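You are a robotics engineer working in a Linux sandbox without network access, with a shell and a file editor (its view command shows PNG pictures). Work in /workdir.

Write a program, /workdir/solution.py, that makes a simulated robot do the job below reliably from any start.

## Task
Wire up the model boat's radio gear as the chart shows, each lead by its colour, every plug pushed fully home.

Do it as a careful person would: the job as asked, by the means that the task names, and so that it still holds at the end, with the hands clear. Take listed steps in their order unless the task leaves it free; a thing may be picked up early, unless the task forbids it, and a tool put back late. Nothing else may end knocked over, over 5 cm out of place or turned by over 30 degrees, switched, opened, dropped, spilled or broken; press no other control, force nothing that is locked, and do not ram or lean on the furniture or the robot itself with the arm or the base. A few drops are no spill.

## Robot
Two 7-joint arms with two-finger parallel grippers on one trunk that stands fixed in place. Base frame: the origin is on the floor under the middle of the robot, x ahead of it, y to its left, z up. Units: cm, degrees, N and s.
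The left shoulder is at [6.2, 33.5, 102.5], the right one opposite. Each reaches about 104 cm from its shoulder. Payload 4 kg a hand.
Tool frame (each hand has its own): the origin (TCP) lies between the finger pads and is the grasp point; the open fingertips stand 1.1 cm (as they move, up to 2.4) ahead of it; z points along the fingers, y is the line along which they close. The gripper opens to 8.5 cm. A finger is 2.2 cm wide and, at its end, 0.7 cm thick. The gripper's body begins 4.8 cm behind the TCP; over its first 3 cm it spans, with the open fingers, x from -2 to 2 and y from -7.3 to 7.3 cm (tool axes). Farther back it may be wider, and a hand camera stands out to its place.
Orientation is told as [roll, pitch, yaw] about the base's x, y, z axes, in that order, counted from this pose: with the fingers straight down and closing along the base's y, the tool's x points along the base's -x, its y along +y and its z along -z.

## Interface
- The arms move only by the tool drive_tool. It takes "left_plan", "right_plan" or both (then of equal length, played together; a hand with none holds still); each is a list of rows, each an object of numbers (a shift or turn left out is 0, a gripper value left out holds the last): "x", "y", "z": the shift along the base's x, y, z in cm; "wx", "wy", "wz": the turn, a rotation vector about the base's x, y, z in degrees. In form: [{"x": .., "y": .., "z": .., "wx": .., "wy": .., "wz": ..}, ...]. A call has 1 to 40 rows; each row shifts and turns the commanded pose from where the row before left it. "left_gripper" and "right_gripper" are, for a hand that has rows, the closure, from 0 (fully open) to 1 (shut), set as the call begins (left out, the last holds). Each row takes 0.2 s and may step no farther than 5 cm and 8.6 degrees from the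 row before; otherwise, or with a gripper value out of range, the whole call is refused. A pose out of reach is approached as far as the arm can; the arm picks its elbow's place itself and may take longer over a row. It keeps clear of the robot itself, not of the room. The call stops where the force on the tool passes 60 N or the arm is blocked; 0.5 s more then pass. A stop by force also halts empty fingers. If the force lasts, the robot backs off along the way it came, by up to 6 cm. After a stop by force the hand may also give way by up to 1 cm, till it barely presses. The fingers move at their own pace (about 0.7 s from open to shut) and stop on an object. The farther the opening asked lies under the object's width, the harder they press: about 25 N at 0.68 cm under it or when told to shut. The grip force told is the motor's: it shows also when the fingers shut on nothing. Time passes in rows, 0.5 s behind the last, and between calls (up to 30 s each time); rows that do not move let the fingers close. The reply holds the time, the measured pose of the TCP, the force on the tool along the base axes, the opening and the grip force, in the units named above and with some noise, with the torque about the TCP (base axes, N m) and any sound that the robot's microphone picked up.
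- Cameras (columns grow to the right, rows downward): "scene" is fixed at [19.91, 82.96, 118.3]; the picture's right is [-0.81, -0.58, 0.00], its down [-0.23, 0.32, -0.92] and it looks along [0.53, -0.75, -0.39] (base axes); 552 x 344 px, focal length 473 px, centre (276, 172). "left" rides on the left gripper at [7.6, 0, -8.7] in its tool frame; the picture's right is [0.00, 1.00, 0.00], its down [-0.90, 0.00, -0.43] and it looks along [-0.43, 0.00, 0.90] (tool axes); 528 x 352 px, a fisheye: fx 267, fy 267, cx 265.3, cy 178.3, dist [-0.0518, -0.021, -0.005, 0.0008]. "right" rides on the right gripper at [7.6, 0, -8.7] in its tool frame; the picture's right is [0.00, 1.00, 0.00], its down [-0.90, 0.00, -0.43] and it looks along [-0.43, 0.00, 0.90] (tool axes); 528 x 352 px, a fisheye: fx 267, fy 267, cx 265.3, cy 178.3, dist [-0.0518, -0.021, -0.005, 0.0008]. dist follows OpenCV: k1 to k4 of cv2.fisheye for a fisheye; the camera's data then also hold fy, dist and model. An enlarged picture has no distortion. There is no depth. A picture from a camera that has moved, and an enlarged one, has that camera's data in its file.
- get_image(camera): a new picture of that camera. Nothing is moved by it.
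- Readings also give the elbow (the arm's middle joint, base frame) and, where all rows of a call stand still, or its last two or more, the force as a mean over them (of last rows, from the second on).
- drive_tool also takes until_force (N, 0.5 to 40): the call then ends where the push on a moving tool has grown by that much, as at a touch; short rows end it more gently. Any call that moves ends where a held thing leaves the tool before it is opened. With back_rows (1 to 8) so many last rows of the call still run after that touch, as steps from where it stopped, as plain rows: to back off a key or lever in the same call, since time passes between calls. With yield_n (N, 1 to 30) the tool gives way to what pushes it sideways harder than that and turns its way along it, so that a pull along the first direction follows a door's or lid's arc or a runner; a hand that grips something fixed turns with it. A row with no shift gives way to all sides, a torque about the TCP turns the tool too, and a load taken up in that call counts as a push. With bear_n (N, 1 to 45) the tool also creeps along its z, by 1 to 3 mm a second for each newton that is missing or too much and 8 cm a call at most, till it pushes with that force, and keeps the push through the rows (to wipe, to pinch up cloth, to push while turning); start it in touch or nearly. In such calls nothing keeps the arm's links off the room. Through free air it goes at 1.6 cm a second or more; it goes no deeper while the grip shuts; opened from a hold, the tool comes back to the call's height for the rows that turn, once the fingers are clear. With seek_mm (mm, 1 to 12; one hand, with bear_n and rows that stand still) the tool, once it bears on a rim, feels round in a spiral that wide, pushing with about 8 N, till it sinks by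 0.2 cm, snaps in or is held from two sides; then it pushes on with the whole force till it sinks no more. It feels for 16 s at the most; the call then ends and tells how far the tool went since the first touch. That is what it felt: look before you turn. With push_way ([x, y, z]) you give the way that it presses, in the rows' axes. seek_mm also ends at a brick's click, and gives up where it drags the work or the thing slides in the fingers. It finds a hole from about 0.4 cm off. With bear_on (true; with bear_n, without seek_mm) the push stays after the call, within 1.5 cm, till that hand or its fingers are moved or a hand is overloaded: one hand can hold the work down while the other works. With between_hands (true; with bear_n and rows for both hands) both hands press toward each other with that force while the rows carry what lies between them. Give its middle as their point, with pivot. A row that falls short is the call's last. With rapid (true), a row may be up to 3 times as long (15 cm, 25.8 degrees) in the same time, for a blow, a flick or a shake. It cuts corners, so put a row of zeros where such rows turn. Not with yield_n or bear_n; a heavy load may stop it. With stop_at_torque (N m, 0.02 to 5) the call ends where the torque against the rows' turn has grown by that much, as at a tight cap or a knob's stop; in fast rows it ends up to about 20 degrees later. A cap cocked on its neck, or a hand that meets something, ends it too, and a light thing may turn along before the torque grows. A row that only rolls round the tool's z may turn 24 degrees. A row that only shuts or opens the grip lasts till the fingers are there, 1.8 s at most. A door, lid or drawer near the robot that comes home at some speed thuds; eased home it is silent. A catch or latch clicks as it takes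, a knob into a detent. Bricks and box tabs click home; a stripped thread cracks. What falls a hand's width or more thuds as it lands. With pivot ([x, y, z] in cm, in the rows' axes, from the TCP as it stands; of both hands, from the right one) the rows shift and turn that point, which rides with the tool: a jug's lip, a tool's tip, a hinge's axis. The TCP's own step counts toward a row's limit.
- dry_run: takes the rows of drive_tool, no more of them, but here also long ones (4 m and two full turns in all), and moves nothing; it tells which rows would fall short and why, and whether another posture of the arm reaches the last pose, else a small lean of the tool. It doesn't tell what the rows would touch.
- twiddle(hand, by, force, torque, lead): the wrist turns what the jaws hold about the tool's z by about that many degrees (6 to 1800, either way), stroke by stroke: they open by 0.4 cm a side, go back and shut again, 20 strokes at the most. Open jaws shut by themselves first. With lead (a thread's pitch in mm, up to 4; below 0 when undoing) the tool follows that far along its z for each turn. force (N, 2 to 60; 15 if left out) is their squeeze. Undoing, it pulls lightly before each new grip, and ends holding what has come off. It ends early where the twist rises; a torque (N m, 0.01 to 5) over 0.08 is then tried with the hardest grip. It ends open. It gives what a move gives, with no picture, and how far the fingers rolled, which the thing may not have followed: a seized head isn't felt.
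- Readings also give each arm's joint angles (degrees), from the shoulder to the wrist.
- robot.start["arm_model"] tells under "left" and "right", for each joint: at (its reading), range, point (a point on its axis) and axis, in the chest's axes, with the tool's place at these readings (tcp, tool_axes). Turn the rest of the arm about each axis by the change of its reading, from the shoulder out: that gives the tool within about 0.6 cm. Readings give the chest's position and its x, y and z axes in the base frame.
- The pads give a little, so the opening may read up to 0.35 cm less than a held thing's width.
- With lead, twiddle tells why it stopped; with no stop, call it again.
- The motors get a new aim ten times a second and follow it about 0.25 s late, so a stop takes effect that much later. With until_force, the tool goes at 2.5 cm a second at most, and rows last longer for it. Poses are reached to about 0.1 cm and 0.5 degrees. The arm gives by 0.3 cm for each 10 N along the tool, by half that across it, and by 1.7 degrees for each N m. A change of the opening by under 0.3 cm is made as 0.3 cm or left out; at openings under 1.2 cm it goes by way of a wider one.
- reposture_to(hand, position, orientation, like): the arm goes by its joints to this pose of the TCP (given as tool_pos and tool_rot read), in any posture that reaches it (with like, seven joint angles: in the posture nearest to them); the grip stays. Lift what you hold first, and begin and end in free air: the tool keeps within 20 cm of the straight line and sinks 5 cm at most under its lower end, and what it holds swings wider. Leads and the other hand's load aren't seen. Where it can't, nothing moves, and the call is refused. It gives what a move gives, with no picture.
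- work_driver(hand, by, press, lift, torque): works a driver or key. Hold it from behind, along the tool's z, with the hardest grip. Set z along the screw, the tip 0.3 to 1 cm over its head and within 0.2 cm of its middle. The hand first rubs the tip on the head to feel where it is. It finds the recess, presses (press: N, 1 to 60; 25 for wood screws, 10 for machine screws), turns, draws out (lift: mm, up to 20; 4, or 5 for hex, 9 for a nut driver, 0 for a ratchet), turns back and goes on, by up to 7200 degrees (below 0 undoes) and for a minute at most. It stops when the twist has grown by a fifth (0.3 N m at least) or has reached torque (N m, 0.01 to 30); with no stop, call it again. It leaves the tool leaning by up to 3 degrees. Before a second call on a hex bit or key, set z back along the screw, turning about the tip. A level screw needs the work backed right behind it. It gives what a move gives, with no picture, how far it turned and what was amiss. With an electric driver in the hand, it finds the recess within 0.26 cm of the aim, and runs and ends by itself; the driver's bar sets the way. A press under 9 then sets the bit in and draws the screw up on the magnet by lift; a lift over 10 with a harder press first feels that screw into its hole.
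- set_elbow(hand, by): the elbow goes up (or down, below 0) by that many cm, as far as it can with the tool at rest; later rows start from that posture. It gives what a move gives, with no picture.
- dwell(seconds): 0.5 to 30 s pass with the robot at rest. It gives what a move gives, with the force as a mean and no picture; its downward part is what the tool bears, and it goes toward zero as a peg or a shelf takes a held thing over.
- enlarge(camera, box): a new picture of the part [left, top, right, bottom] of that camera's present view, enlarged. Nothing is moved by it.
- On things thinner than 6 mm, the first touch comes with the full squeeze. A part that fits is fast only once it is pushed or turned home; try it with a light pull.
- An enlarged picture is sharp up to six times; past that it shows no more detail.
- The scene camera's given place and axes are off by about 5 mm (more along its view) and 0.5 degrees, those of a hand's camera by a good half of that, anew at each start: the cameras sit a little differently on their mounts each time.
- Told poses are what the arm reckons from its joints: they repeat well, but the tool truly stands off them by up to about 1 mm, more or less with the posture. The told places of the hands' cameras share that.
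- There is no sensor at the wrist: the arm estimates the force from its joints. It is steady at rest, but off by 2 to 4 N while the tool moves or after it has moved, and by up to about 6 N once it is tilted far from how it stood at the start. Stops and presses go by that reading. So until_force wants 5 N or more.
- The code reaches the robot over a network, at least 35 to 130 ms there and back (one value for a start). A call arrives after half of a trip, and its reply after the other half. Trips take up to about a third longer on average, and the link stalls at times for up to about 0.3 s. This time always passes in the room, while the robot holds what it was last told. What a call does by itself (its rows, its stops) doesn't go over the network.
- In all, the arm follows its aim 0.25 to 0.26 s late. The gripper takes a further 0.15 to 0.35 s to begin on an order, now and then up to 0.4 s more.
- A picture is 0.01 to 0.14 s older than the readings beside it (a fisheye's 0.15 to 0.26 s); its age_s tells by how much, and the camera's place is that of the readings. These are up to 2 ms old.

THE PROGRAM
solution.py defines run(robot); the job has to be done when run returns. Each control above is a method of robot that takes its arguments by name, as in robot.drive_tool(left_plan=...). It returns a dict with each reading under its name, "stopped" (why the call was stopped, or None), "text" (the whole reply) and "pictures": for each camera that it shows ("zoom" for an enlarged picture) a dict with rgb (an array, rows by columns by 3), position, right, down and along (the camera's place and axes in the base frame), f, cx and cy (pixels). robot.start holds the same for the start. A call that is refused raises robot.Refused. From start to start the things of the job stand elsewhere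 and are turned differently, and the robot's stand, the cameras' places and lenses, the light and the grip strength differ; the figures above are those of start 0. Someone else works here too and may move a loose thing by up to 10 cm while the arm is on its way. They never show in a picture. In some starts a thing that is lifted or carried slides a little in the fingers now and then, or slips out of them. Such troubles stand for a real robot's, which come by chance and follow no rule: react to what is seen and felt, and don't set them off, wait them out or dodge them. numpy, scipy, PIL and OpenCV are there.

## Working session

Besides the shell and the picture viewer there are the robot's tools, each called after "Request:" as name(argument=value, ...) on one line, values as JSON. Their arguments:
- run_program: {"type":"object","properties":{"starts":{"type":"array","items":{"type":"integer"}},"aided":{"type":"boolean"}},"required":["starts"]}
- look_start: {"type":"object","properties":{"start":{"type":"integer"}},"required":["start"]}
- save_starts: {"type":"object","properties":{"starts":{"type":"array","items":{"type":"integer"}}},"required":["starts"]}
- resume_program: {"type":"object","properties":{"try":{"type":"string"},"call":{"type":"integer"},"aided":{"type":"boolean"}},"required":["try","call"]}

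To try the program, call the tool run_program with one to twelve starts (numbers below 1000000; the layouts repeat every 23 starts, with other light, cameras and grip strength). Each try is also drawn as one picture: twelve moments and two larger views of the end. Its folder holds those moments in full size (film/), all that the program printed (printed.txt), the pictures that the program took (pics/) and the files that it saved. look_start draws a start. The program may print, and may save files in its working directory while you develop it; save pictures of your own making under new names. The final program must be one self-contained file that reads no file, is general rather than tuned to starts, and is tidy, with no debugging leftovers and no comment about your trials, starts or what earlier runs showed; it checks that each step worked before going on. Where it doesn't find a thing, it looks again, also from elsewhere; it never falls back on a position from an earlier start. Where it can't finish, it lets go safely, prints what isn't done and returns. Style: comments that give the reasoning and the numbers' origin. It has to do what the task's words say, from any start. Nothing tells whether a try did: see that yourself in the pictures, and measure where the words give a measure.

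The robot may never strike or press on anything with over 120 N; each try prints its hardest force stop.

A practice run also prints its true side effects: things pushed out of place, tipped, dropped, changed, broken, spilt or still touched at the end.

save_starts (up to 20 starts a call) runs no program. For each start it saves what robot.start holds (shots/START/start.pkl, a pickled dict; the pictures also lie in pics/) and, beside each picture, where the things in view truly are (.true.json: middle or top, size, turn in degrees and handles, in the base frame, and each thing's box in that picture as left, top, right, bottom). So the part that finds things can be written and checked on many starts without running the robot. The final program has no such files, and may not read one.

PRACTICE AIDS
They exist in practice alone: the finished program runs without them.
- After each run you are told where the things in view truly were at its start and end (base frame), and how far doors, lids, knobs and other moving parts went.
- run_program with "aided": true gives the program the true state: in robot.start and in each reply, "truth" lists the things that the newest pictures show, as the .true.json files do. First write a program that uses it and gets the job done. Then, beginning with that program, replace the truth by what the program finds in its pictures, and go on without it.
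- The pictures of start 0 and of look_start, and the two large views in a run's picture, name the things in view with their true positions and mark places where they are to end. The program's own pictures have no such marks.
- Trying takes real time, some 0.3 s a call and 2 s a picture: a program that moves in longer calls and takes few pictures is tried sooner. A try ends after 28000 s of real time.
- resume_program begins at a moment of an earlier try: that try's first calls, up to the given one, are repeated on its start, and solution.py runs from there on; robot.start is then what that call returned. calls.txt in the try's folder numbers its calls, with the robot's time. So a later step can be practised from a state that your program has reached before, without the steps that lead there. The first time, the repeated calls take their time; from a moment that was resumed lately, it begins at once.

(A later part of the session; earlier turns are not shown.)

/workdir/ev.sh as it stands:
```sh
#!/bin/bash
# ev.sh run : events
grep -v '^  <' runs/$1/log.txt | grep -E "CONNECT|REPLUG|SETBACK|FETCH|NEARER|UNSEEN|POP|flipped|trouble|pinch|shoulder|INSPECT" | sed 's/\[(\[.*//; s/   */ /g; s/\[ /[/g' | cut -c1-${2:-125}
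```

```bash
cd /workdir && sed -n 136,150p src/f_job.py; cat src/b_view.py src/dbg.py src/t_run.py
```

```text
        def way(colour):
            seen = self.last_seen.get(colour)
            return np.inf if seen is None else min(abs(self.board.to_board(seen)[1] - SOCKETS[s][0]) for s in CHART[colour])

        return sorted(CHART, key=way)

    def cords(self, spot, half, heights, but=None):
        """Where cords run in the latest views, as a tree of places (x, y)."""
        return cKDTree(np.concatenate([cord_points(c, self.views, spot, half, heights) for c in CHART if c != but]))

    def study(self, colour, spot):
        """The loose plugs of a colour at `spot`, from views that have them near the middle."""
        for _ in range(2):
            plugs = [p for p in self.look(spot, 11.0) if p.colour == colour]
            central = [p for p in plugs if np.linalg.norm((p.at - spot)[:2]) < 7.0]

# ---------------------------------------------------------------- pictures

class View:
    """A picture and its camera.  `mount` corrects the told place: shift and turn in camera axes."""

    def __init__(self, picture, mount=np.zeros(6)):
        self.rgb = np.asarray(picture["rgb"])
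        self.told_at = np.array(picture["position"], float)
        axes = np.array([picture["right"], picture["down"], picture["along"]], float).T
        self.told_axes = Rotation.from_matrix(axes).as_matrix()
        self.focal = np.array([picture["f"], picture.get("fy", picture["f"])], float)
        self.middle = np.array([picture["cx"], picture["cy"]], float)
        self.fisheye = np.array(picture["dist"]) if picture.get("model") == "fisheye" else None
        self.maps, self.gain = {}, np.ones(3, np.float32)
        self.set_mount(mount)

    def set_mount(self, mount):
        self.at = self.told_at + self.told_axes @ mount[:3]
        self.axes = self.told_axes @ Rotation.from_rotvec(mount[3:], degrees=True).as_matrix()

    def project(self, points):
        q = (np.asarray(points, float) - self.at) @ self.axes
        if self.fisheye is None:
            return q[..., :2] / np.maximum(q[..., 2:], 1e-3) * self.focal + self.middle
        off = np.maximum(np.linalg.norm(q[..., :2], axis=-1, keepdims=True), 1e-9)
        angle = np.minimum(np.arctan2(off, q[..., 2:]), 1.4)
        bent = angle * np.polyval(np.r_[self.fisheye[::-1], 1.0], angle ** 2)
        return q[..., :2] / off * bent * self.focal + self.middle

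    def sees(self, points, margin=3):
        pixel = self.project(points)
        return ((pixel > margin) & (pixel < np.array(self.rgb.shape[1::-1]) - margin)).all(-1)

    def sample(self, image, points):
        """Values of `image` at a 2-D array of points in space (pixel centres lie at +0.5)."""
        pixel = (self.project(points) - 0.5).astype(np.float32)
        return cv2.remap(image, pixel, None, cv2.INTER_LINEAR, borderMode=cv2.BORDER_REPLICATE)

    def slide(self, point, height):
        """Move a point along its line of sight to this height."""
        way = point - self.at
        return self.at + way * (height - self.at[2]) / way[..., 2:]


def level_grid(middle, half, step):
    """Square grid of points round `middle`: first index along x, second along y."""
    d = np.arange(-round(half / step), round(half / step) + 1) * step
    return middle + np.stack(np.broadcast_arrays(d[:, None], d[None, :], 0.0), -1)


def find_hole(view, near, radius, within):
    """Middle of the socket nearest to the look of one, on the level of `near`; None if unsure.

    A socket is a dark disc in a thin bright ring.  That step from dark to bright survives
    shadow, the black module and most glare, so it is all that is asked for.
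    """
    step = 0.02
    if not view.sees(near, 12):
        return None
    grid = level_grid(near, within + 0.5, step)
    grey = np.log(view.rgb.astype(np.float32).mean(2) + 12.0)
    patch = cv2.GaussianBlur(view.sample(grey, grid), (0, 0), 1.0)
    rays = heading(np.arange(0.0, 360.0, 11.25))[:, :2]
    n, edge = len(patch), int(0.5 / step)

    def shifted(offset):
        i, j = np.rint(offset / step).astype(int) + edge
        return patch[i:i + n - 2 * edge, j:j + n - 2 * edge]

    rise = np.stack([shifted(r * (radius + 0.025)) - shifted(r * (radius - 0.07)) for r in rays])
    score = np.minimum(rise, 0.25).mean(0) + np.minimum(np.percentile(rise, 25, axis=0), 0.25)
    middle = np.array(np.unravel_index(score.argmax(), score.shape), float) + edge
    # Fit a circle to the steepest rise on each ray, twice, leaving out hidden parts.
    along = np.arange(radius - 0.14, radius + 0.1, 0.005) / step
    for _ in range(2):
        at = (middle + rays[:, None] * along[None, :, None]).astype(np.float32)
        slope = np.diff(cv2.remap(patch, at[..., 1], at[..., 0], cv2.INTER_CUBIC), axis=1)
        slope = cv2.GaussianBlur(slope, (9, 1), 2.0)
        found = (along[slope.argmax(1)] + along[1:][slope.argmax(1)]) / 2
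        design, good = np.c_[rays, np.ones(len(rays))], slope.max(1) > 0.003
        for limit in (0.06, 0.035, 0.025):
            if good.sum() < 20:
                return None
            fit = np.linalg.lstsq(design[good], found[good], rcond=None)[0]
            good = (np.abs(design @ fit - found) < limit / step) & (slope.max(1) > 0.003)
        middle += fit[:2]
    if good.sum() < 22 or abs(fit[2] * step - radius + 0.02) > 0.055:
        return None
    return grid[0, 0] + np.r_[middle * step, 0.0]


class Board:
    """Where the board stands: its origin and its turn about the vertical."""

    def __init__(self, pose):
        self.pose = np.array(pose, float)
        self.origin, self.yaw, self.table = self.pose[:3], self.pose[3], self.pose[2]
        self.axes = Rotation.from_euler("z", self.yaw, degrees=True).as_matrix()

    def to_base(self, points):
        return np.asarray(points, float) @ self.axes.T + self.origin

    def to_board(self, points):
        return (points - self.origin) @ self.axes

    def socket(self, name):
        return self.to_base([0.0, *SOCKETS[name]])

    def open_to_plugs(self, points):
        """Is this on the table, within a lead's length of the board and short of the chart?"""
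        x, y, _ = np.moveaxis(self.to_board(points), -1, 0)
        return (x > -11) & (x < np.where(np.abs(y) < CHART_HALF, CHART_FOOT, 33)) & (np.abs(y) < 60)

    def floor(self, point):
        """The height of what is under a point."""
        x, y, z = self.to_board(point)
        return self.table + max([0.0] + [top for x0, x1, y0, y1, top in FIXTURES if x0 < x < x1 and y0 < y < y1 and top < z])

    def off_chart(self, points):
        x, y, z = np.moveaxis(self.to_board(points), -1, 0)
        return np.maximum((z - CHART_SLOPE * (x - CHART_FOOT)) / np.hypot(1.0, CHART_SLOPE), np.abs(y) - CHART_HALF)

    def clearance(self, points, boxes=()):
        """How far points are from the fixtures, the chart and any further boxes (not the table)."""
        x, y, z = np.moveaxis(self.to_board(points), -1, 0)
        gaps = [self.off_chart(points)]
        for x0, x1, y0, y1, top in [*FIXTURES, *boxes]:
            out = np.stack([np.maximum(x0 - x, x - x1), np.maximum(y0 - y, y - y1), z - top])
            gaps.append(np.linalg.norm(np.maximum(out, 0), axis=0) + np.minimum(out.max(0), 0))
        return np.min(gaps, axis=0)


def find_board(views):
    """Rough pose of the board from the five coloured module tops; None if they are not seen."""
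    tops = [(x, y + f * half, top, hue) for y, half, top, hue in MODULES if hue is not None
            for x in np.linspace(MODULE_X[0] + 0.4, MODULE_X[1] - 0.4, 4) for f in np.linspace(-0.9, 0.9, 4)]
    tops = np.array(tops)
    colours = [cv2.cvtColor(v.rgb.astype(np.float32) / 255, cv2.COLOR_RGB2HSV) for v in views]

    def share_seen(poses):
        points = (poses[:, None, :3] + heading(poses[:, 3])[:, None] * tops[:, :1]
                  + heading(poses[:, 3] + 90)[:, None] * tops[:, 1:2] + UP * tops[:, 2:3])
        hits = []
        for view, hsv in zip(views, colours):
            pixel = (view.project(points) - 0.5).astype(np.float32)
            h, s, v = cv2.split(cv2.remap(hsv, pixel, None, cv2.INTER_NEAREST))
            hits.append((np.abs(wrap(h - tops[:, 3])) < 14) & (s > 0.5) & (v > 0.15))
        return np.mean(hits, (0, 2))

    # Anywhere before the robot, at the height of a table, about square to the robot.
    poses = lattice(np.arange(48, 76, 2.0), np.arange(-26, 27, 2.0), np.arange(68, 81, 3.0), np.arange(-12, 13, 4.0))
    for size in (1.0, 0.4, 0.2):
        best = poses[share_seen(poses).argmax()]
        d = np.arange(-3, 4) * size
        poses = best + lattice(d, d, d, d)
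    share = share_seen(poses)
    return Board(poses[share > 0.97 * share.max()].mean(0)) if share.max() > 0.3 else None


def calibrate(shots, board):
    """Fit the board's pose and both cameras' mounts to the sockets seen in (hand, view) pairs.

    The mounts are told to about 3 mm and 0.3 degrees only, which is more than a hole's radius.
    Returns the board, the mounts and, for each hand, the number of views that bear them out.
    """
    guess = np.r_[board.pose, np.zeros(12)]
    prior = np.r_[np.full(4, 2.0), np.tile([0.4, 0.4, 0.4, 0.4, 0.4, 0.4], 2)]

    def apply(x):
        for hand, view in shots:
            view.set_mount(x[4 + 6 * HANDS.index(hand):][:6])
        return Board(x[:4])

    def misses(x, seen):
        """How far each line of sight passes from its socket, in the picture's two directions."""
        placed = apply(x)
        return np.array([(v.project(placed.socket(name)) - pixel) / v.focal * depth
                         for _, v, name, pixel, depth in seen])

    x, seen = guess, []
    for within in (1.2, 0.5):
        board, seen = apply(x), []
        for hand, view in shots:
            for name in SOCKETS:
                hole = find_hole(view, board.socket(name), HOLE_RADIUS[LEAD_OF[name] in POWER_LEADS], within)
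                if hole is not None:
                    seen.append((hand, view, name, view.project(hole), np.linalg.norm(hole - view.at)))
        if len(seen) < 8:
            return board, dict.fromkeys(HANDS, np.zeros(6)), dict.fromkeys(HANDS, 0)
        # Told poses are good to about 1 mm, so that is the scale of an honest miss.
        x = least_squares(lambda x: np.r_[misses(x, seen).ravel() / 0.1, (x - guess) / prior], x, loss="soft_l1").x
    good = np.linalg.norm(misses(x, seen), axis=1) < 0.25
    note("calib", np.round(x, 2), len(seen), good.sum(), np.sqrt((misses(x, seen)[good] ** 2).mean()).round(3))  #DBG
    keep("calib", dict(x=x, seen=[(h, v.told_at, v.told_axes, v.focal, v.middle, n, p, d) for h, v, n, p, d in seen]))  #DBG
    counts = {h: len({id(s[1]) for s, ok in zip(seen, good) if ok and s[0] == h}) for h in HANDS}
    return apply(x), dict(zip(HANDS, x[4:].reshape(2, 6))), counts


# ======================================================================= development only
import pickle as _pickle, time as _time
_LOG = open("log.txt", "w")
_N = [0]
_T0 = _time.time()
np.set_printoptions(precision=2, suppress=True, linewidth=220)
def note(*a):
    print(f"[{_N[0]}]", *a, file=_LOG, flush=True)
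def keep(name, obj):
    _pickle.dump(obj, open(f"k{_N[0]:03d}_{name}.pkl", "wb"))
def trace(control, arguments, reply):
    _N[0] += 1
    if reply.get("truth") is not None: _TRUTH[0] = reply["truth"]
    if control in ("get_image", "enlarge"):
        return
    if control == "dwell": print(f"  <{_N[0]}> dwell", file=_LOG)
    for h in HANDS:
        if h + "_plan" in arguments or arguments.get("hand") == h:
            extra = [l for l in reply["text"].splitlines() if l.startswith(("heard", "the "))]
            print(f"  <{_N[0]}> {reply['clock']} {control[:5]} {h[0]} n={len(arguments.get(h + '_plan', []))}", reply[h + "_tool_pos"], reply[h + "_tool_rot"], "F", reply[h + "_force"], "g", reply[h + "_finger_gap"], reply[h + "_finger_force"],
                  "J", [int(j) for j in reply[h + "_joint angles"]], "el", int(reply[h + "_elbow"][2]), (reply["stopped"] or "")[:90], extra or "", file=_LOG, flush=True)
_TRUTH = [[]]
def truth_of(colour):
    t = _TRUTH[0]
    t = t.get("things", t) if isinstance(t, dict) else t
    return [(x["centre"], x.get("yaw"), x.get("tilt")) for x in t if x["name"] == colour + " plug"]
def truth_hold(colour, pose):
    axes = tool_axes(*pose[1:]); out = ""
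    for c, yaw, tilt in truth_of(colour):
        if np.linalg.norm(c - pose[0]) < 4 and tilt is not None:
            t = 90 - tilt; pitch = min((t, -t, 180 - t), key=lambda p: abs(p - pose[2] - 3))
            h = Hold((np.array(c) - pose[0]) @ axes, pitch - pose[2])
            out += f"TRUE {h.at + (0.1 if colour not in POWER_LEADS else 0) * 0 * h.pin} {h.tilt:.1f}"
    return out


def run(robot):
    job = Job(robot)
    job.attempt(job.wire)
    if job.planner is not None:
        job.attempt(job.park, HANDS)
    for colour in CHART:
        for socket in job.missing(colour):
            print(f"not done: the {colour} lead is not plugged into {socket}")
    print(len(job.filled), round(_time.time() - _T0))  #DBG
```

```bash
cd /workdir && for s in 0 1 6 8; do echo "== $s"; ./ev.sh 016_start$s 130 | awk '{k=$2" "$3" "$4" "$5; if(k==p2&&n>3){n++} else print; n=(k==p2)?n+1:0; p2=p1; p1=k}' | head -75; done
```

```text
== 0
[55] CONNECT blue CONTROLLER MOTOR left [76.14 26.79 74.69 14.89 0. ] 0 []
[100] CONNECT blue MOTOR IN left [72.13 21.58 75.16 203.57 23.97] 14 []
[153] CONNECT red FUSE IN left [75.41 37.11 74.69 9.22 0. ] 0 []
[199] CONNECT red BATTERY OUT left [74.32 27.41 74.69 98.16 0. ] 14 []
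[233] FETCH white [63.91 40.51 82.11 181.72 -12.63] 21
[239] pinch left [59.95 40.94 81.59 147.14 0. ] 0 [-0.72 0. 0.8 ] to [72.45 54.49 74.69 181.72 0. ]
[244] SETBACK the fingers did not close on the cord
[252] FETCH white [63.91 40.46 82. 184.79 -14.1 ] 21
[258] pinch left [59.59 41.3 81.35 306.26 0. ] 0 [-0.72 0. 0.8 ] to [75.42 36.44 74.69 184.79 0. ]
[263] SETBACK the fingers did not close on the cord
[271] FETCH white [63.97 40.44 81.96 182.83 -12.86] 10
[277] pinch left [58.94 41.34 81.29 329.64 0. ] 0 [-0.72 0. 0.8 ] to [75.42 36.42 74.69 182.83 0. ]
[282] SETBACK the fingers did not close on the cord
[303] CONNECT white RECEIVER LIGHT right [64.54 -7.02 80.06 80.63 69.49] 18 []
[309] trouble: the fingers did not close on the barrel
[309] SETBACK the fingers did not close on the barrel
[317] CONNECT white RECEIVER LIGHT right [64.72 -7.08 80.03 107.91 67.36] 14 []
[323] trouble: the fingers did not close on the barrel
[323] SETBACK the fingers did not close on the barrel
[350] FETCH white [64.17 8.51 80.82 129.44 66.97] 21
[356] pinch left [61.29 11. 89.35 334.47 0. ] 0 [-0.72 0. 0.8 ] to [72.35 6.49 74.69 99.44 0. ]
[361] SETBACK the fingers did not close on the cord
[369] CONNECT white RECEIVER LIGHT left [77.33 9.09 74.69 17.44 0. ] -8 []
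[393] trouble: the white plug does not go into RECEIVER LIGHT
[400] SETBACK the white plug does not go into RECEIVER LIGHT
[406] CONNECT white RECEIVER LIGHT left [73.92 5.61 75. 332.62 15.08] 10 []
[420] trouble: the white plug does not go into RECEIVER LIGHT
[427] SETBACK the white plug does not go into RECEIVER LIGHT
[433] CONNECT yellow RECEIVER SPEED right [79.79 -1.91 74.69 27.24 0. ] -15 []
[477] CONNECT yellow CONTROLLER SIGNAL left [75.86 -5.9 74.69 145.91 0. ] 14 []
[513] CONNECT green SERVO IN right [73.56 -16.12 74.69 374.57 0. ] 0 []
[558] CONNECT green RECEIVER RUDDER right [73.55 -20.38 74.69 101.48 0. ] 18 []
[593] CONNECT orange FUSE OUT left [72.96 41.75 74.69 363.42 0. ] 0 []
[640] CONNECT orange CONTROLLER POWER left [69.58 52.59 74.69 269.93 0. ] 14 []
[677] INSPECT set()
[695] CONNECT white RECEIVER LIGHT left [71.89 -0.95 74.69 76. 0. ] 18 []
[730] CONNECT white MAST LIGHT IN right [76.58 3.65 74.69 182.57 0. ] 14 []
[734] trouble: the right hand did not get there (out of reach)
[734] SETBACK the right hand did not get there (out of reach)
[761] FETCH white [62.93 6.74 76.65 185.8 34.17] 7
[761] SETBACK the white plug cannot be reached
[769] CONNECT white MAST LIGHT IN left [64.65 13.17 80.71 272.56 61.36] 14 []
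[775] trouble: the fingers did not close on the barrel
[775] SETBACK the fingers did not close on the barrel
[801] CONNECT white MAST LIGHT IN left [64.54 13.41 80.98 303.59 78.11] 28 []
[802] trouble: the left hand did not get there (out of reach)
[802] SETBACK the left hand did not get there (out of reach)
[810] CONNECT white MAST LIGHT IN left [64.61 13. 80.14 268.34 41.98] 14 []
[816] trouble: the fingers did not close on the barrel
[816] SETBACK the fingers did not close on the barrel
[824] FETCH white [65.97 16.67 82.43 126.82 75.24] 21
[830] pinch left [65.91 16.57 88.9 -67.69 0. ] 0 [-0.72 0. 0.8 ] to [78.35 4.49 74.69 -150.38 0. ]
[831] SETBACK the left hand did not get there (out of reach)
[883] CONNECT white MAST LIGHT IN right [76.59 3.64 74.69 181.72 0. ] 14 []
[886] trouble: the right hand did not get there (out of reach)
[886] SETBACK the right hand did not get there (out of reach)
[897] INSPECT set()
[921] FETCH white [68.36 2.69 79.52 160.21 54.27] 21
[921] SETBACK the white plug cannot be reached
[935] FETCH white [71.26 5.77 77.68 165.14 67.63] 21
[935] SETBACK the white plug cannot be reached
[943] CONNECT white MAST LIGHT IN right [76.54 3.66 74.69 182.36 0. ] 14 []
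[946] trouble: the right hand did not get there (out of reach)
[946] SETBACK the right hand did not get there (out of reach)
[954] CONNECT white MAST LIGHT IN right [76.63 3.7 74.69 181.44 0. ] 14 []
[956] trouble: the right hand did not get there (out of reach)
[956] SETBACK the right hand did not get there (out of reach)
[962] CONNECT white MAST LIGHT IN right [76.64 3.66 74.69 182.07 0. ] 14 []
[964] trouble: the right hand did not get there (out of reach)
[964] SETBACK the right hand did not get there (out of reach)
[970] CONNECT white MAST LIGHT IN right [76.64 3.67 74.69 182.24 0. ] 14 []
[972] trouble: the right hand did not get there (out of reach)
[972] SETBACK the right hand did not get there (out of reach)
[978] CONNECT white MAST LIGHT IN right [76.68 3.69 74.69 182.18 0. ] 14 []
[980] trouble: the right hand did not get there (out of reach)
== 1
[61] CONNECT white RECEIVER LIGHT left [78.86 -2.12 74.68 348.62 0. ] -15 []
[85] trouble: the white plug does not go into RECEIVER LIGHT
[92] SETBACK the white plug does not go into RECEIVER LIGHT
[98] CONNECT white RECEIVER LIGHT right [73.8 -3.62 75.11 -0.14 21.24] 14 []
[133] FETCH white [69.86 -11.29 74.68 293.69 0. ] 16
[139] pinch right [71.55 -16.25 74.66 -69.67 0. ] 10 [-0.4 0. 2.06] to [76.74 -3.31 74.68 -143.05 0. ]
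[153] CONNECT white MAST LIGHT IN right [75.77 -2.57 74.8 239.28 5.48] 14 []
[188] CONNECT blue CONTROLLER MOTOR left [72.82 11.17 74.68 352.43 0. ] 0 []
[292] UNSEEN blue 9 [62.24 13.69 85.9 ]
[292] SETBACK the loose blue plug is not to be seen
[362] UNSEEN blue 10 [62.15 13.79 86.47]
[362] SETBACK the loose blue plug is not to be seen
[426] UNSEEN blue 10 [62.15 13.71 86.45]
[426] SETBACK the loose blue plug is not to be seen
[484] UNSEEN blue 10 [62.26 13.83 86.46]
[484] SETBACK the loose blue plug is not to be seen
[548] UNSEEN blue 10 [62.24 13.82 86.49]
[548] SETBACK the loose blue plug is not to be seen
[618] UNSEEN blue 10 [62.13 13.77 86.47]
[618] SETBACK the loose blue plug is not to be seen
[682] UNSEEN blue 10 [62.27 13.82 86.46]
[682] SETBACK the loose blue plug is not to be seen
[689] CONNECT yellow RECEIVER SPEED right [79.85 -18.44 74.68 334.87 0. ] -8 []
[733] CONNECT yellow CONTROLLER SIGNAL right [77.55 -10.58 74.68 151.62 0. ] 14 []
[768] CONNECT red FUSE IN left [79.32 20.84 74.68 332.67 0. ] -4 []
[813] CONNECT red BATTERY OUT left [74.74 17.86 74.68 99.08 0. ] 14 []
[848] CONNECT green SERVO IN right [72.47 -31.91 74.68 395.38 0. ] 10 []
[882] CONNECT green RECEIVER RUDDER right [74.57 -36.28 74.68 103.84 0. ] 14 []
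[917] CONNECT orange FUSE OUT left [73.13 38.06 74.68 29.98 0. ] 10 []
[951] CONNECT orange CONTROLLER POWER left [73.29 29.7 74.68 242.11 0. ] 14 []
[988] INSPECT set()
[1053] UNSEEN blue 10 [62.11 13.79 86.46]
[1053] SETBACK the loose blue plug is not to be seen
[1117] UNSEEN blue 10 [62.15 13.8 86.45]
[1117] SETBACK the loose blue plug is not to be seen
[1181] UNSEEN blue 10 [62.31 13.87 86.44]
[1181] SETBACK the loose blue plug is not to be seen
[1245] UNSEEN blue 10 [62.09 13.76 86.5 ]
[1245] SETBACK the loose blue plug is not to be seen
[1309] UNSEEN blue 10 [62.09 13.75 86.45]
[1309] SETBACK the loose blue plug is not to be seen
[1367] UNSEEN blue 10 [62.18 13.81 86.51]
[1367] SETBACK the loose blue plug is not to be seen
[1431] UNSEEN blue 10 [62.3 13.84 86.47]
[1431] SETBACK the loose blue plug is not to be seen
[1495] UNSEEN blue 10 [62.13 13.79 86.47]
[1495] SETBACK the loose blue plug is not to be seen
[1504] INSPECT set()
[1569] UNSEEN blue 10 [62.16 13.79 86.45]
[1569] SETBACK the loose blue plug is not to be seen
[1578] INSPECT set()
== 6
[54] CONNECT green SERVO IN right [75.89 -33.73 74.66 358.32 0. ] 0 []
[99] CONNECT green RECEIVER RUDDER right [72.49 -27.99 75.08 163.71 20.66] 14 []
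[133] FETCH yellow [85.4 -21.05 74.66 17.73 0. ] 21
[133] SETBACK the yellow plug cannot be reached
[141] FETCH yellow [85.4 -21.03 74.66 17.72 0. ] 21
[141] SETBACK the yellow plug cannot be reached
[149] FETCH yellow [83.76 -15.79 74.66 17.68 0. ] 21
[155] pinch right [87.15 -15.09 74.52 7.84 0. ] -20 [-0.31 0. 2.19] to [72.24 -11.77 74.66 17.68 0. ]
[169] CONNECT yellow RECEIVER SPEED right [72.23 -12.33 74.66 24.61 0. ] 0 []
[222] CONNECT yellow CONTROLLER SIGNAL right [83.54 -21.93 74.66 167.94 0. ] 14 []
[257] CONNECT red FUSE IN left [73.22 16.17 74.66 23.8 0. ] 0 []
[302] FETCH red [70.66 6.54 74.66 82.11 0. ] 21
[308] pinch left [71.89 15.85 74.16 261.71 0. ] 0 [-0.33 0. 2.29] to [75.26 3.84 74.66 135.94 0. ]
[322] CONNECT red BATTERY OUT left [72.35 2.53 74.66 116.36 0. ] 14 []
[362] FETCH white [63.55 10.42 76.43 185.96 29.24] 21
[362] SETBACK the white plug cannot be reached
[383] CONNECT white RECEIVER LIGHT right [71.41 -23.69 74.66 -1.13 0. ] 10 []
[417] FETCH white [69.65 -19. 74.94 267.59 13.01] 18
[423] pinch right [70.91 -24.37 77.26 -31.35 0. ] 0 [-0.72 0. 0.8 ] to [76.74 -13.36 74.66 -143.2 0. ]
[428] SETBACK the fingers did not close on the cord
[436] FETCH white [69.77 -18.6 74.86 257.41 9.43] 21
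[442] pinch right [71.17 -26.64 74.73 -57.64 0. ] 0 [-0.48 0. 1.72] to [76.74 -13.36 74.66 -143.2 0. ]
[456] FETCH white [70.62 -11.42 75.14 278.59 24.15] 21
[462] pinch right [70.68 -15.69 76.87 61.07 0. ] 0 [-0.72 0. 0.8 ] to [76.74 -13.36 74.66 -143.2 0. ]
[476] CONNECT white MAST LIGHT IN right [75.79 -12.34 74.66 212.72 0. ] 14 []
[510] CONNECT blue MOTOR IN right [78.84 -6.12 74.66 9.05 0. ] -12 []
[555] CONNECT blue CONTROLLER MOTOR right [74.15 2.11 74.66 251.49 0. ] 14 []
[591] CONNECT orange FUSE OUT left [73.54 30.96 74.66 334.42 0. ] 0 []
[636] FETCH orange [69.48 23.48 74.66 266.14 0. ] 15
[636] SETBACK the orange plug cannot be reached
[644] FETCH orange [69.48 23.44 74.66 265.91 0. ] 18
[644] SETBACK the orange plug cannot be reached
[652] FETCH orange [69.46 23.45 74.66 266.06 0. ] 18
[652] SETBACK the orange plug cannot be reached
[660] FETCH orange [69.49 23.43 74.66 266.5 0. ] 18
[660] SETBACK the orange plug cannot be reached
[668] FETCH orange [69.48 23.43 74.66 266.36 0. ] 18
[668] SETBACK the orange plug cannot be reached
[676] FETCH orange [69.49 23.46 74.66 265.73 0. ] 18
[676] SETBACK the orange plug cannot be reached
[684] FETCH orange [69.47 23.47 74.66 266.17 0. ] 18
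[684] SETBACK the orange plug cannot be reached
[695] INSPECT set()
[702] FETCH orange [69.49 23.44 74.66 266.09 0. ] 18
[702] SETBACK the orange plug cannot be reached
[710] FETCH orange [69.49 23.46 74.66 266.21 0. ] 18
[710] SETBACK the orange plug cannot be reached
[718] FETCH orange [69.49 23.45 74.66 266.13 0. ] 18
[718] SETBACK the orange plug cannot be reached
[726] FETCH orange [69.49 23.47 74.66 266.24 0. ] 18
[726] SETBACK the orange plug cannot be reached
[734] FETCH orange [69.5 23.45 74.66 266.06 0. ] 18
[734] SETBACK the orange plug cannot be reached
[742] FETCH orange [69.5 23.45 74.66 265.68 0. ] 18
[742] SETBACK the orange plug cannot be reached
[750] FETCH orange [69.46 23.45 74.66 266.28 0. ] 18
[750] SETBACK the orange plug cannot be reached
[758] FETCH orange [69.49 23.45 74.66 266.21 0. ] 18
[758] SETBACK the orange plug cannot be reached
[769] INSPECT set()
[776] FETCH orange [69.49 23.46 74.66 266.25 0. ] 18
[776] SETBACK the orange plug cannot be reached
[784] FETCH orange [69.48 23.48 74.66 266.46 0. ] 18
[784] SETBACK the orange plug cannot be reached
[792] FETCH orange [69.48 23.46 74.66 265.98 0. ] 18
[792] SETBACK the orange plug cannot be reached
[800] FETCH orange [69.49 23.46 74.66 266.84 0. ] 18
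[800] SETBACK the orange plug cannot be reached
[808] FETCH orange [69.49 23.48 74.66 266. 0. ] 18
[808] SETBACK the orange plug cannot be reached
[816] FETCH orange [69.48 23.46 74.66 266.21 0. ] 18
[816] SETBACK the orange plug cannot be reached
[824] FETCH orange [69.49 23.47 74.66 266.07 0. ] 18
[824] SETBACK the orange plug cannot be reached
[832] FETCH orange [69.49 23.48 74.66 266.41 0. ] 18
== 8
[60] NEARER yellow right [84.15 -5.33 74.66 348.78 0. ] -24 to [76.82 -11.34 74.66 348.78 0. ]
[81] CONNECT yellow RECEIVER SPEED right [76.94 -11.19 74.66 346.42 0. ] -8 []
[125] FETCH yellow [83.35 0.02 74.66 177.49 0. ] 21
[131] pinch right [72.49 -6.12 75.57 30.9 0. ] -10 [-0.64 0. 0.94] to [81.31 -3.45 74.66 174.51 0. ]
[145] FETCH yellow [79.1 -1.55 75.1 225.26 0. ] 18
[151] pinch right [73.52 -6.62 78.4 48.48 0. ] -10 [-0.71 0. 0.68] to [78.32 -11.45 74.66 150.34 0. ]
[165] CONNECT yellow CONTROLLER SIGNAL right [77.25 -5.22 74.66 219.08 0. ] 18 []
[200] CONNECT blue CONTROLLER MOTOR left [75.92 12.66 74.66 331.53 0. ] -4 []
[245] CONNECT blue MOTOR IN left [72.67 20.49 75.14 168.15 24.25] 18 []
[280] CONNECT green SERVO IN right [74.91 -20.45 74.66 378.43 0. ] 0 []
[325] CONNECT green RECEIVER RUDDER right [74.86 -25.14 74.66 112.72 0. ] 14 []
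[360] CONNECT orange FUSE OUT left [75.93 33.38 74.66 327.13 0. ] 0 []
[407] FETCH orange [78.52 38.53 74.85 248.73 8.93] 21
[413] pinch left [77.26 35.31 75.08 65.13 0. ] 0 [-0.57 0. 1.37] to [75.24 42.55 74.66 -135.92 0. ]
[427] FETCH orange [74.87 42.79 74.77 243.17 5.12] 21
[433] pinch left [72.15 37.63 75.19 73.82 0. ] 10 [-0.54 0. 1.53] to [72.24 44.54 74.66 -125.63 0. ]
[459] FETCH orange [71.98 44.26 75.05 239.92 19.29] 21
[465] pinch left [70.27 41.57 76.44 53.39 0. ] -20 [-0.67 0. 0.56] to [79.75 34.55 74.66 -162.39 0. ]
[470] SETBACK the fingers did not close on the cord
[478] CONNECT orange CONTROLLER POWER left [72.13 44.29 75.12 242.84 22.95] 14 []
[499] trouble: the orange plug does not go into CONTROLLER POWER
[506] SETBACK the orange plug does not go into CONTROLLER POWER
[512] CONNECT orange CONTROLLER POWER left [79.69 35.3 74.66 187.19 0. ] 14 []
[552] CONNECT red FUSE IN left [78.92 17.58 74.66 141.57 0. ] 14 []
[592] FETCH red [67.05 23.55 76.32 48.54 29.62] 21
[598] pinch left [70.26 26.24 76.85 26.07 0. ] 10 [-0.71 0. 0.92] to [75.28 18.95 74.66 136.09 0. ]
[604] SETBACK the left hand did not get there (stopped in row 37 (left hand): the force on the tool changed by as much as was aske
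[606] POP
[615] INSPECT {'FUSE IN', 'RECEIVER RUDDER'}
[628] FETCH red [66.39 21.9 75.76 54.87 0. ] 13
[634] pinch left [68.19 24.88 75.69 60.32 0. ] 0 [-0.44 0. 1.86] to [72.27 21.91 74.66 54.87 0. ]
[640] SETBACK the left hand did not get there (stopped in row 33 (left hand): the force on the tool changed by as much as was aske
[648] FETCH red [68.35 26.89 76.12 295.55 17.51] 21
[648] SETBACK the red plug cannot be reached
[656] CONNECT red FUSE IN left [72.61 33.41 74.66 225.57 0. ] 14 []
[744] UNSEEN red 2 [60.94 33.08 82.06]
[744] SETBACK the loose red plug is not to be seen
[798] UNSEEN red 2 [60.94 33.08 82.06]
[798] SETBACK the loose red plug is not to be seen
[858] UNSEEN red 2 [60.87 33.08 82.08]
[858] SETBACK the loose red plug is not to be seen
[870] FETCH white [68. 30.2 80.81 126.14 49.94] 15
[876] pinch left [64.68 32.08 84.08 349.99 0. ] 0 [-0.72 0. 0.8 ] to [75.25 34.21 74.66 126.14 0. ]
[881] SETBACK the fingers did not close on the cord
[889] FETCH white [70.43 29.32 80.6 178.07 66.78] 21
[895] pinch left [68.81 29.71 83.6 140.99 0. ] 0 [-0.72 0. 0.8 ] to [75.26 29.33 74.66 148.07 0. ]
[900] SETBACK the fingers did not close on the cord
[908] FETCH white [67.59 25.79 79.71 187.07 62.83] 21
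[914] pinch left [65.01 25.67 87.39 338.82 0. ] 0 [-0.72 0. 0.8 ] to [78.27 19.8 74.66 187.07 0. ]
[919] SETBACK the fingers did not close on the cord
[927] FETCH white [62.89 24.33 82.34 181.64 -43.07] 21
[927] SETBACK the white plug cannot be reached
[935] CONNECT white RECEIVER LIGHT left [69.89 28.63 77.28 130.19 38.29] 18 []
[941] trouble: the fingers did not close on the barrel
[941] SETBACK the fingers did not close on the barrel
[949] FETCH white [66.97 25.29 78.92 156.19 70.84] 21
[949] SETBACK the white plug cannot be reached
[957] CONNECT white RECEIVER LIGHT right [66.06 27.26 80.55 62.58 52.81] 14 []
[964] trouble: the fingers did not close on the barrel
[964] SETBACK the fingers did not close on the barrel
[973] CONNECT white RECEIVER LIGHT left [66.12 29.63 77.66 104.53 70.73] 22 []
[982] trouble: the fingers did not close on the barrel
[982] SETBACK the fingers did not close on the barrel
[993] INSPECT set()
[1023] REPLUG RECEIVER RUDDER
[1054] FETCH red [69.68 21.36 74.81 107.32 6.9 ] 14
[1060] pinch left [68.43 25.48 76.11 62.05 0. ] 0 [-0.55 0. 1.44] to [75.28 18.95 74.66 136.09 0. ]
[1067] SETBACK the left hand did not get there (stopped in row 24 (left hand): the force on the tool changed by as much as was ask
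[1069] POP
[1078] INSPECT {'FUSE OUT'}
[1091] FETCH red [69.4 25.94 76.31 213.09 90.07] 12
[1091] SETBACK the red plug cannot be reached
[1099] FETCH red [69.39 25.94 76.31 211.73 89.8 ] 11
[1099] SETBACK the red plug cannot be reached
[1107] FETCH red [69.41 25.95 76.31 215.31 90.18] 11
```

```bash
cd /workdir && for s in 2 5 7 9; do echo "== $s"; ./ev.sh 016_start$s 120 | grep -v CONNECT; done; cat pv.py
```

```text
== 2
[98] FETCH green [70.39 -35.96 74.67 88.33 0. ] 18
[104] pinch right [70.37 -28.3 74.68 267.24 0. ] 10 [-0.41 0.7 2.04] to [79.81 -38.48 74.67 162.5 0. ]
[197] FETCH blue [69.62 -4.5 74.82 74.95 -6.53] 21
[203] pinch left [71.52 5.92 74.42 268.43 0. ] 0 [-0.39 0. 2.05] to [78.29 -5.08 74.67 155.46 0. ]
[224] FETCH blue [72.34 -11.69 75.12 104.31 22.62] 18
[230] pinch right [69.65 -0.62 77.63 93.75 0. ] 0 [-0.72 0. 0.8 ] to [79.79 -5.08 74.67 157.19 0. ]
[250] FETCH blue [72.66 -9.93 74.67 86.23 0. ] 19
[256] pinch left [72.08 -3.56 75.23 284.81 0. ] -10 [-0.55 0. 1.31] to [76.79 -5.09 74.67 153.46 0. ]
[432] FETCH orange [70.06 28.01 74.67 276.63 0. ] 21
[438] pinch left [72.01 15.85 74.62 -90.61 0. ] 0 [-0.45 0. 1.84] to [75.27 27.61 74.67 -105.98 0. ]
[452] FETCH orange [69.76 27.52 74.67 274.36 0. ] 19
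[458] pinch left [71.69 15.97 74.34 -88.56 0. ] 0 [-0.37 0. 2.12] to [78.28 23.62 74.67 -150.23 0. ]
[478] FETCH orange [69.72 23.34 74.67 273.21 0. ] 19
[484] pinch left [70.49 14.04 74.69 95.2 0. ] -10 [-0.41 -0.7 1.88] to [79.78 19.62 74.67 -162.45 0. ]
[624] FETCH white [65.43 19.67 81.58 294.41 62.49] 18
[624] SETBACK the white plug cannot be reached
[727] INSPECT set()
== 5
[243] NEARER yellow right [86.05 -22.88 74.63 -7.62 0. ] -20 to [79.77 -22.86 74.63 -7.62 0. ]
[413] FETCH green [71.6 -40.39 74.63 88.68 0. ] 19
[419] pinch right [71.54 -33.95 74.21 80.84 0. ] 0 [-0.35 0. 2.21] to [76.74 -39.76 74.63 113.03 0. ]
[433] FETCH green [74.64 -39.88 74.63 104.11 0. ] 21
[439] pinch right [73.35 -36.02 74.66 284.06 0. ] 10 [-0.41 0. 2.02] to [78.24 -37.76 74.63 150.16 0. ]
[669] INSPECT set()
== 7
[179] FETCH orange [69.82 48.85 74.57 280. 0. ] 21
[185] pinch left [72.08 38.52 74.16 -72.67 0. ] 0 [-0.35 0. 2.2 ] to [75.33 47.31 74.57 -106.11 0. ]
[199] FETCH orange [71.06 47.55 74.57 273.1 0. ] 21
[205] pinch left [71.55 39.34 74.29 -78.4 0. ] 0 [-0.39 0. 2.07] to [75.33 47.31 74.57 -136.11 0. ]
[220] FETCH orange [71.71 49.32 74.57 244.28 0. ] 21
[220] SETBACK the orange plug cannot be reached
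[550] FETCH yellow [70.8 -10.99 74.57 86.58 0. ] 17
[556] pinch left [72.12 -0.53 74.07 256.73 0. ] -20 [-0.28 0. 2.3 ] to [79.74 -2.7 74.57 162.37 0. ]
[618] INSPECT set()
== 9
[101] FETCH blue [69.47 0.27 74.76 73.46 -5.79] 21
[107] pinch left [71.43 9.5 74.25 262.66 0. ] 0 [-0.36 0. 2.18] to [76.67 -4.26 74.64 143.21 0. ]
[214] FETCH white [70.36 -17.91 74.64 246.62 0. ] 15
[220] pinch right [68.48 -25.08 76.13 84.05 0. ] 0 [-0.56 0. 1.39] to [79.69 -14.35 74.64 -162.39 0. ]
[519] FETCH yellow [70.84 -24.15 74.64 87.58 0. ] 18
[525] pinch right [71.96 -13.65 74.34 79.15 0. ] 0 [-0.38 0. 2.09] to [75.2 -25.56 74.64 106.09 0. ]
[539] FETCH yellow [71.29 -25.74 74.64 90.12 0. ] 21
[545] pinch right [71.66 -15.76 74.25 80.47 0. ] 0 [-0.36 0. 2.17] to [75.2 -25.56 74.64 106.09 0. ]
[679] INSPECT set()
import sys,re,glob,cv2,numpy as np,json
def files(run):
    moves={int(m) for m in re.findall(r'^  <(\d+)>',open(f'runs/{run}/log.txt').read(),re.M)}
    txt=open(f'runs/{run}/log.txt').read()
    moves|={int(m)-1 for m in re.findall(r'^\[(\d+)\] hang',txt,re.M)} if run.startswith('013') else set()
    fs=[f for f in sorted(glob.glob(f'runs/{run}/pics/*.png'),key=lambda f:int(f.split('/')[-1].split('_')[0])) if '/000_' not in f]
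    ns=[n for n in range(1,3000) if n not in moves][:len(fs)]
    return dict(zip(ns,fs))
def pic(run,n):
    f=files(run)[n]; d=json.load(open(f[:-4]+'.json')); d['rgb']=cv2.imread(f)[:,:,::-1].copy(); return d
def montage(ims,cols,out='v/a.png'):
    rows=[np.hstack(ims[i:i+cols]) for i in range(0,len(ims),cols)]
    W=max(r.shape[1] for r in rows)
    cv2.imwrite(out,np.vstack([np.pad(r,((0,0),(0,W-r.shape[1]),(0,0))) for r in rows]))
def tile(im,H,label):
    s=H/im.shape[0]; im=cv2.resize(im,None,fx=s,fy=s,interpolation=cv2.INTER_CUBIC if s>1 else cv2.INTER_AREA)
    cv2.putText(im,label,(3,14),0,0.5,(0,255,255),1); return im
if __name__=='__main__':
    cols,H=int(sys.argv[1]),int(sys.argv[2]); ims=[]
    for a in sys.argv[3:]:
        if '_' in a: run=a; F=files(run); continue
        n=max(k for k in F if k<=int(a))
        ims.append(tile(cv2.imread(F[n]),H,f'{run[4:]}:{n}'))
    montage(ims,cols)
```

```bash
cd /workdir && cat v/ins.py | head -40; python3 v/ins.py 016_start5 016_start7 016_start9
```

```text
import re,sys
for run in sys.argv[1:]:
    L=open(f'runs/{run}/log.txt').read().splitlines(); last=None; out=''
    for l in L:
        if l.startswith('  <'): last=l; continue
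        m=re.match(r'\[(\d+)\]\s+(CONNECT|first|seek|push)(.*)',l)
        if not m: continue
        if m[2]=='CONNECT': name=' '.join(m[3].split('[')[0].split()); continue
        F=[float(x) for x in re.search(r'F \[(.*?)\]',last)[1].split(',')]
        rot=[float(x) for x in re.findall(r'\[(.*?)\]',last)[1].split(',')]
        from scipy.spatial.transform import Rotation as R; import numpy as np
        ax=R.from_euler('xyz',rot,degrees=True).as_matrix()@np.diag([-1,1,-1.]); lean=np.degrees(np.arccos(-ax[2,2]))
        h=ax[:,2]*[1,1,0]; h/=np.linalg.norm(h)
        t=re.findall(r'TRUE \[(.*?)\] (-?[\d.]+)',m[3]); tp=round(lean+float(t[-1][1])) if t else None
        off=[float(x) for x in re.search(r'\[(.*?)\]',m[3])[1].split()]
        s=f"{'S!' if 'snap' in m[3] else ''}p{tp} z{off[2]:.2f} x{np.dot(off,h):.2f}"+(f" F{np.dot(F,h):.0f},{np.dot(F,[-h[1],h[0],0]):.0f},{F[2]:.0f}" if m[2]!='first' else '')
        if m[2]=='first': print(out); out=f"{m[1]} {name[:3]} {name.split()[-1][0]} | {s}"
        else: out+=f" |{m[2][0]} {s}"
    print(out)

90 red l | pNone z-0.32 x-0.02 |p S!pNone z-1.04 x-0.01 F-1,3,18
145 red l | pNone z-0.17 x-0.03 |s pNone z-0.58 x0.08 F2,-1,1 |p pNone z-0.92 x0.08 F-1,1,20 |p S!pNone z-0.99 x0.14 F2,1,21
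191 blu l | pNone z-0.24 x0.04 |p S!pNone z-1.02 x0.02 F3,4,17
225 blu l | pNone z-0.26 x-0.03 |p S!pNone z-1.04 x-0.00 F-4,4,17
297 yel r | pNone z-0.32 x-0.01 |p S!pNone z-1.47 x-0.01 F6,-3,14
357 yel r | pNone z-0.31 x0.04 |p S!pNone z-1.48 x0.07 F-0,-4,18
402 gre r | pNone z-0.36 x0.04 |p S!pNone z-1.47 x0.05 F3,-1,16
476 gre r | pNone z-0.39 x0.02 |p S!pNone z-1.51 x0.06 F1,-3,16
539 whi r | pNone z-0.41 x0.08 |p S!pNone z-1.51 x0.09 F4,-2,16
573 whi r | pNone z-0.91 x0.04 |p S!pNone z-1.50 x0.08 F-1,-1,19
620 ora l | pNone z-0.07 x-0.03 |s pNone z-0.62 x0.21 F-4,6,9 |p S!pNone z-1.06 x0.19 F-7,5,22
655 ora l | pNone z-0.29 x-0.02 |p S!pNone z-1.07 x0.08 F-3,3,19

89 blu l | pNone z-0.41 x0.09 |p S!pNone z-1.05 x0.09 F-0,9,18
123 blu l | pNone z-0.44 x0.09 |p S!pNone z-1.08 x0.06 F-2,6,18
168 ora l | pNone z-0.44 x0.03 |p S!pNone z-1.05 x0.07 F1,8,18
252 ora l | pNone z-0.34 x-0.02 |p S!pNone z-1.03 x-0.01 F2,6,18
298 red l | pNone z-0.42 x0.11 |p S!pNone z-1.04 x0.12 F-0,5,17
332 red l | pNone z-0.34 x0.00 |p S!pNone z-1.04 x0.01 F0,2,18
390 whi l | pNone z-0.64 x0.03 |p S!pNone z-1.49 x0.04 F4,6,14
425 whi r | pNone z-0.66 x0.01 |p S!pNone z-1.46 x0.03 F-1,2,16
459 gre r | pNone z-0.34 x0.06 |p S!pNone z-1.47 x0.09 F1,2,15
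495 gre r | pNone z-0.60 x0.05 |p S!pNone z-1.49 x0.04 F2,-0,15
539 yel r | pNone z-0.87 x0.18 |p S!pNone z-1.49 x0.18 F1,0,16
602 yel l | pNone z-0.59 x0.08 |p pNone z-0.99 x0.01 F4,5,20 |p pNone z-1.01 x0.01 F4,5,20 |p S!pNone z-1.40 x-0.07 F3,5,21

90 blu l | pNone z-0.30 x-0.03 |p S!pNone z-1.04 x0.04 F-2,2,20
158 blu r | pNone z-0.29 x0.01 |p S!pNone z-1.04 x0.03 F0,1,18
203 whi r | pNone z-0.30 x0.04 |p S!pNone z-1.49 x0.07 F1,3,16
257 whi r | pNone z-0.62 x0.03 |p S!pNone z-1.48 x0.02 F-1,6,20
303 red l | pNone z-0.34 x0.04 |p S!pNone z-1.07 x0.06 F-1,1,21
346 red l | pNone z-0.33 x-0.01 |p S!pNone z-1.09 x0.03 F2,2,19
393 gre r | pNone z-0.19 x-0.03 |s pNone z-0.53 x0.67 F-1,3,-2 |p pNone z-0.74 x0.68 F-4,0,22 |p pNone z-0.77 x0.68 F-3,1,23 |p pNone z-0.88 x0.58 F-6,0,24
410 gre r | pNone z-0.34 x-0.01 |p pNone z-1.28 x0.02 F-1,1,19 |p pNone z-1.28 x0.03 F-2,1,22 |p pNone z-1.30 x-0.02 F-3,1,22
427 gre r | pNone z-0.23 x0.03 |p pNone z-1.32 x-0.01 F3,3,15 |p pNone z-1.33 x0.02 F1,2,22 |p S!pNone z-1.44 x-0.03 F-1,1,22
463 gre r | pNone z-0.63 x0.04 |p S!pNone z-1.51 x0.03 F1,2,17
508 yel r | pNone z-0.39 x0.04 |p S!pNone z-1.52 x0.05 F2,2,14
584 yel r | pNone z-0.34 x0.11 |p S!pNone z-1.51 x0.10 F-1,0,17
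630 ora l | pNone z-0.02 x-0.04 |s pNone z-0.54 x0.14 F3,0,-3 |p S!pNone z-1.09 x0.15 F0,1,22
665 ora l | pNone z-0.32 x0.01 |p S!pNone z-1.10 x0.08 F-0,1,19
```

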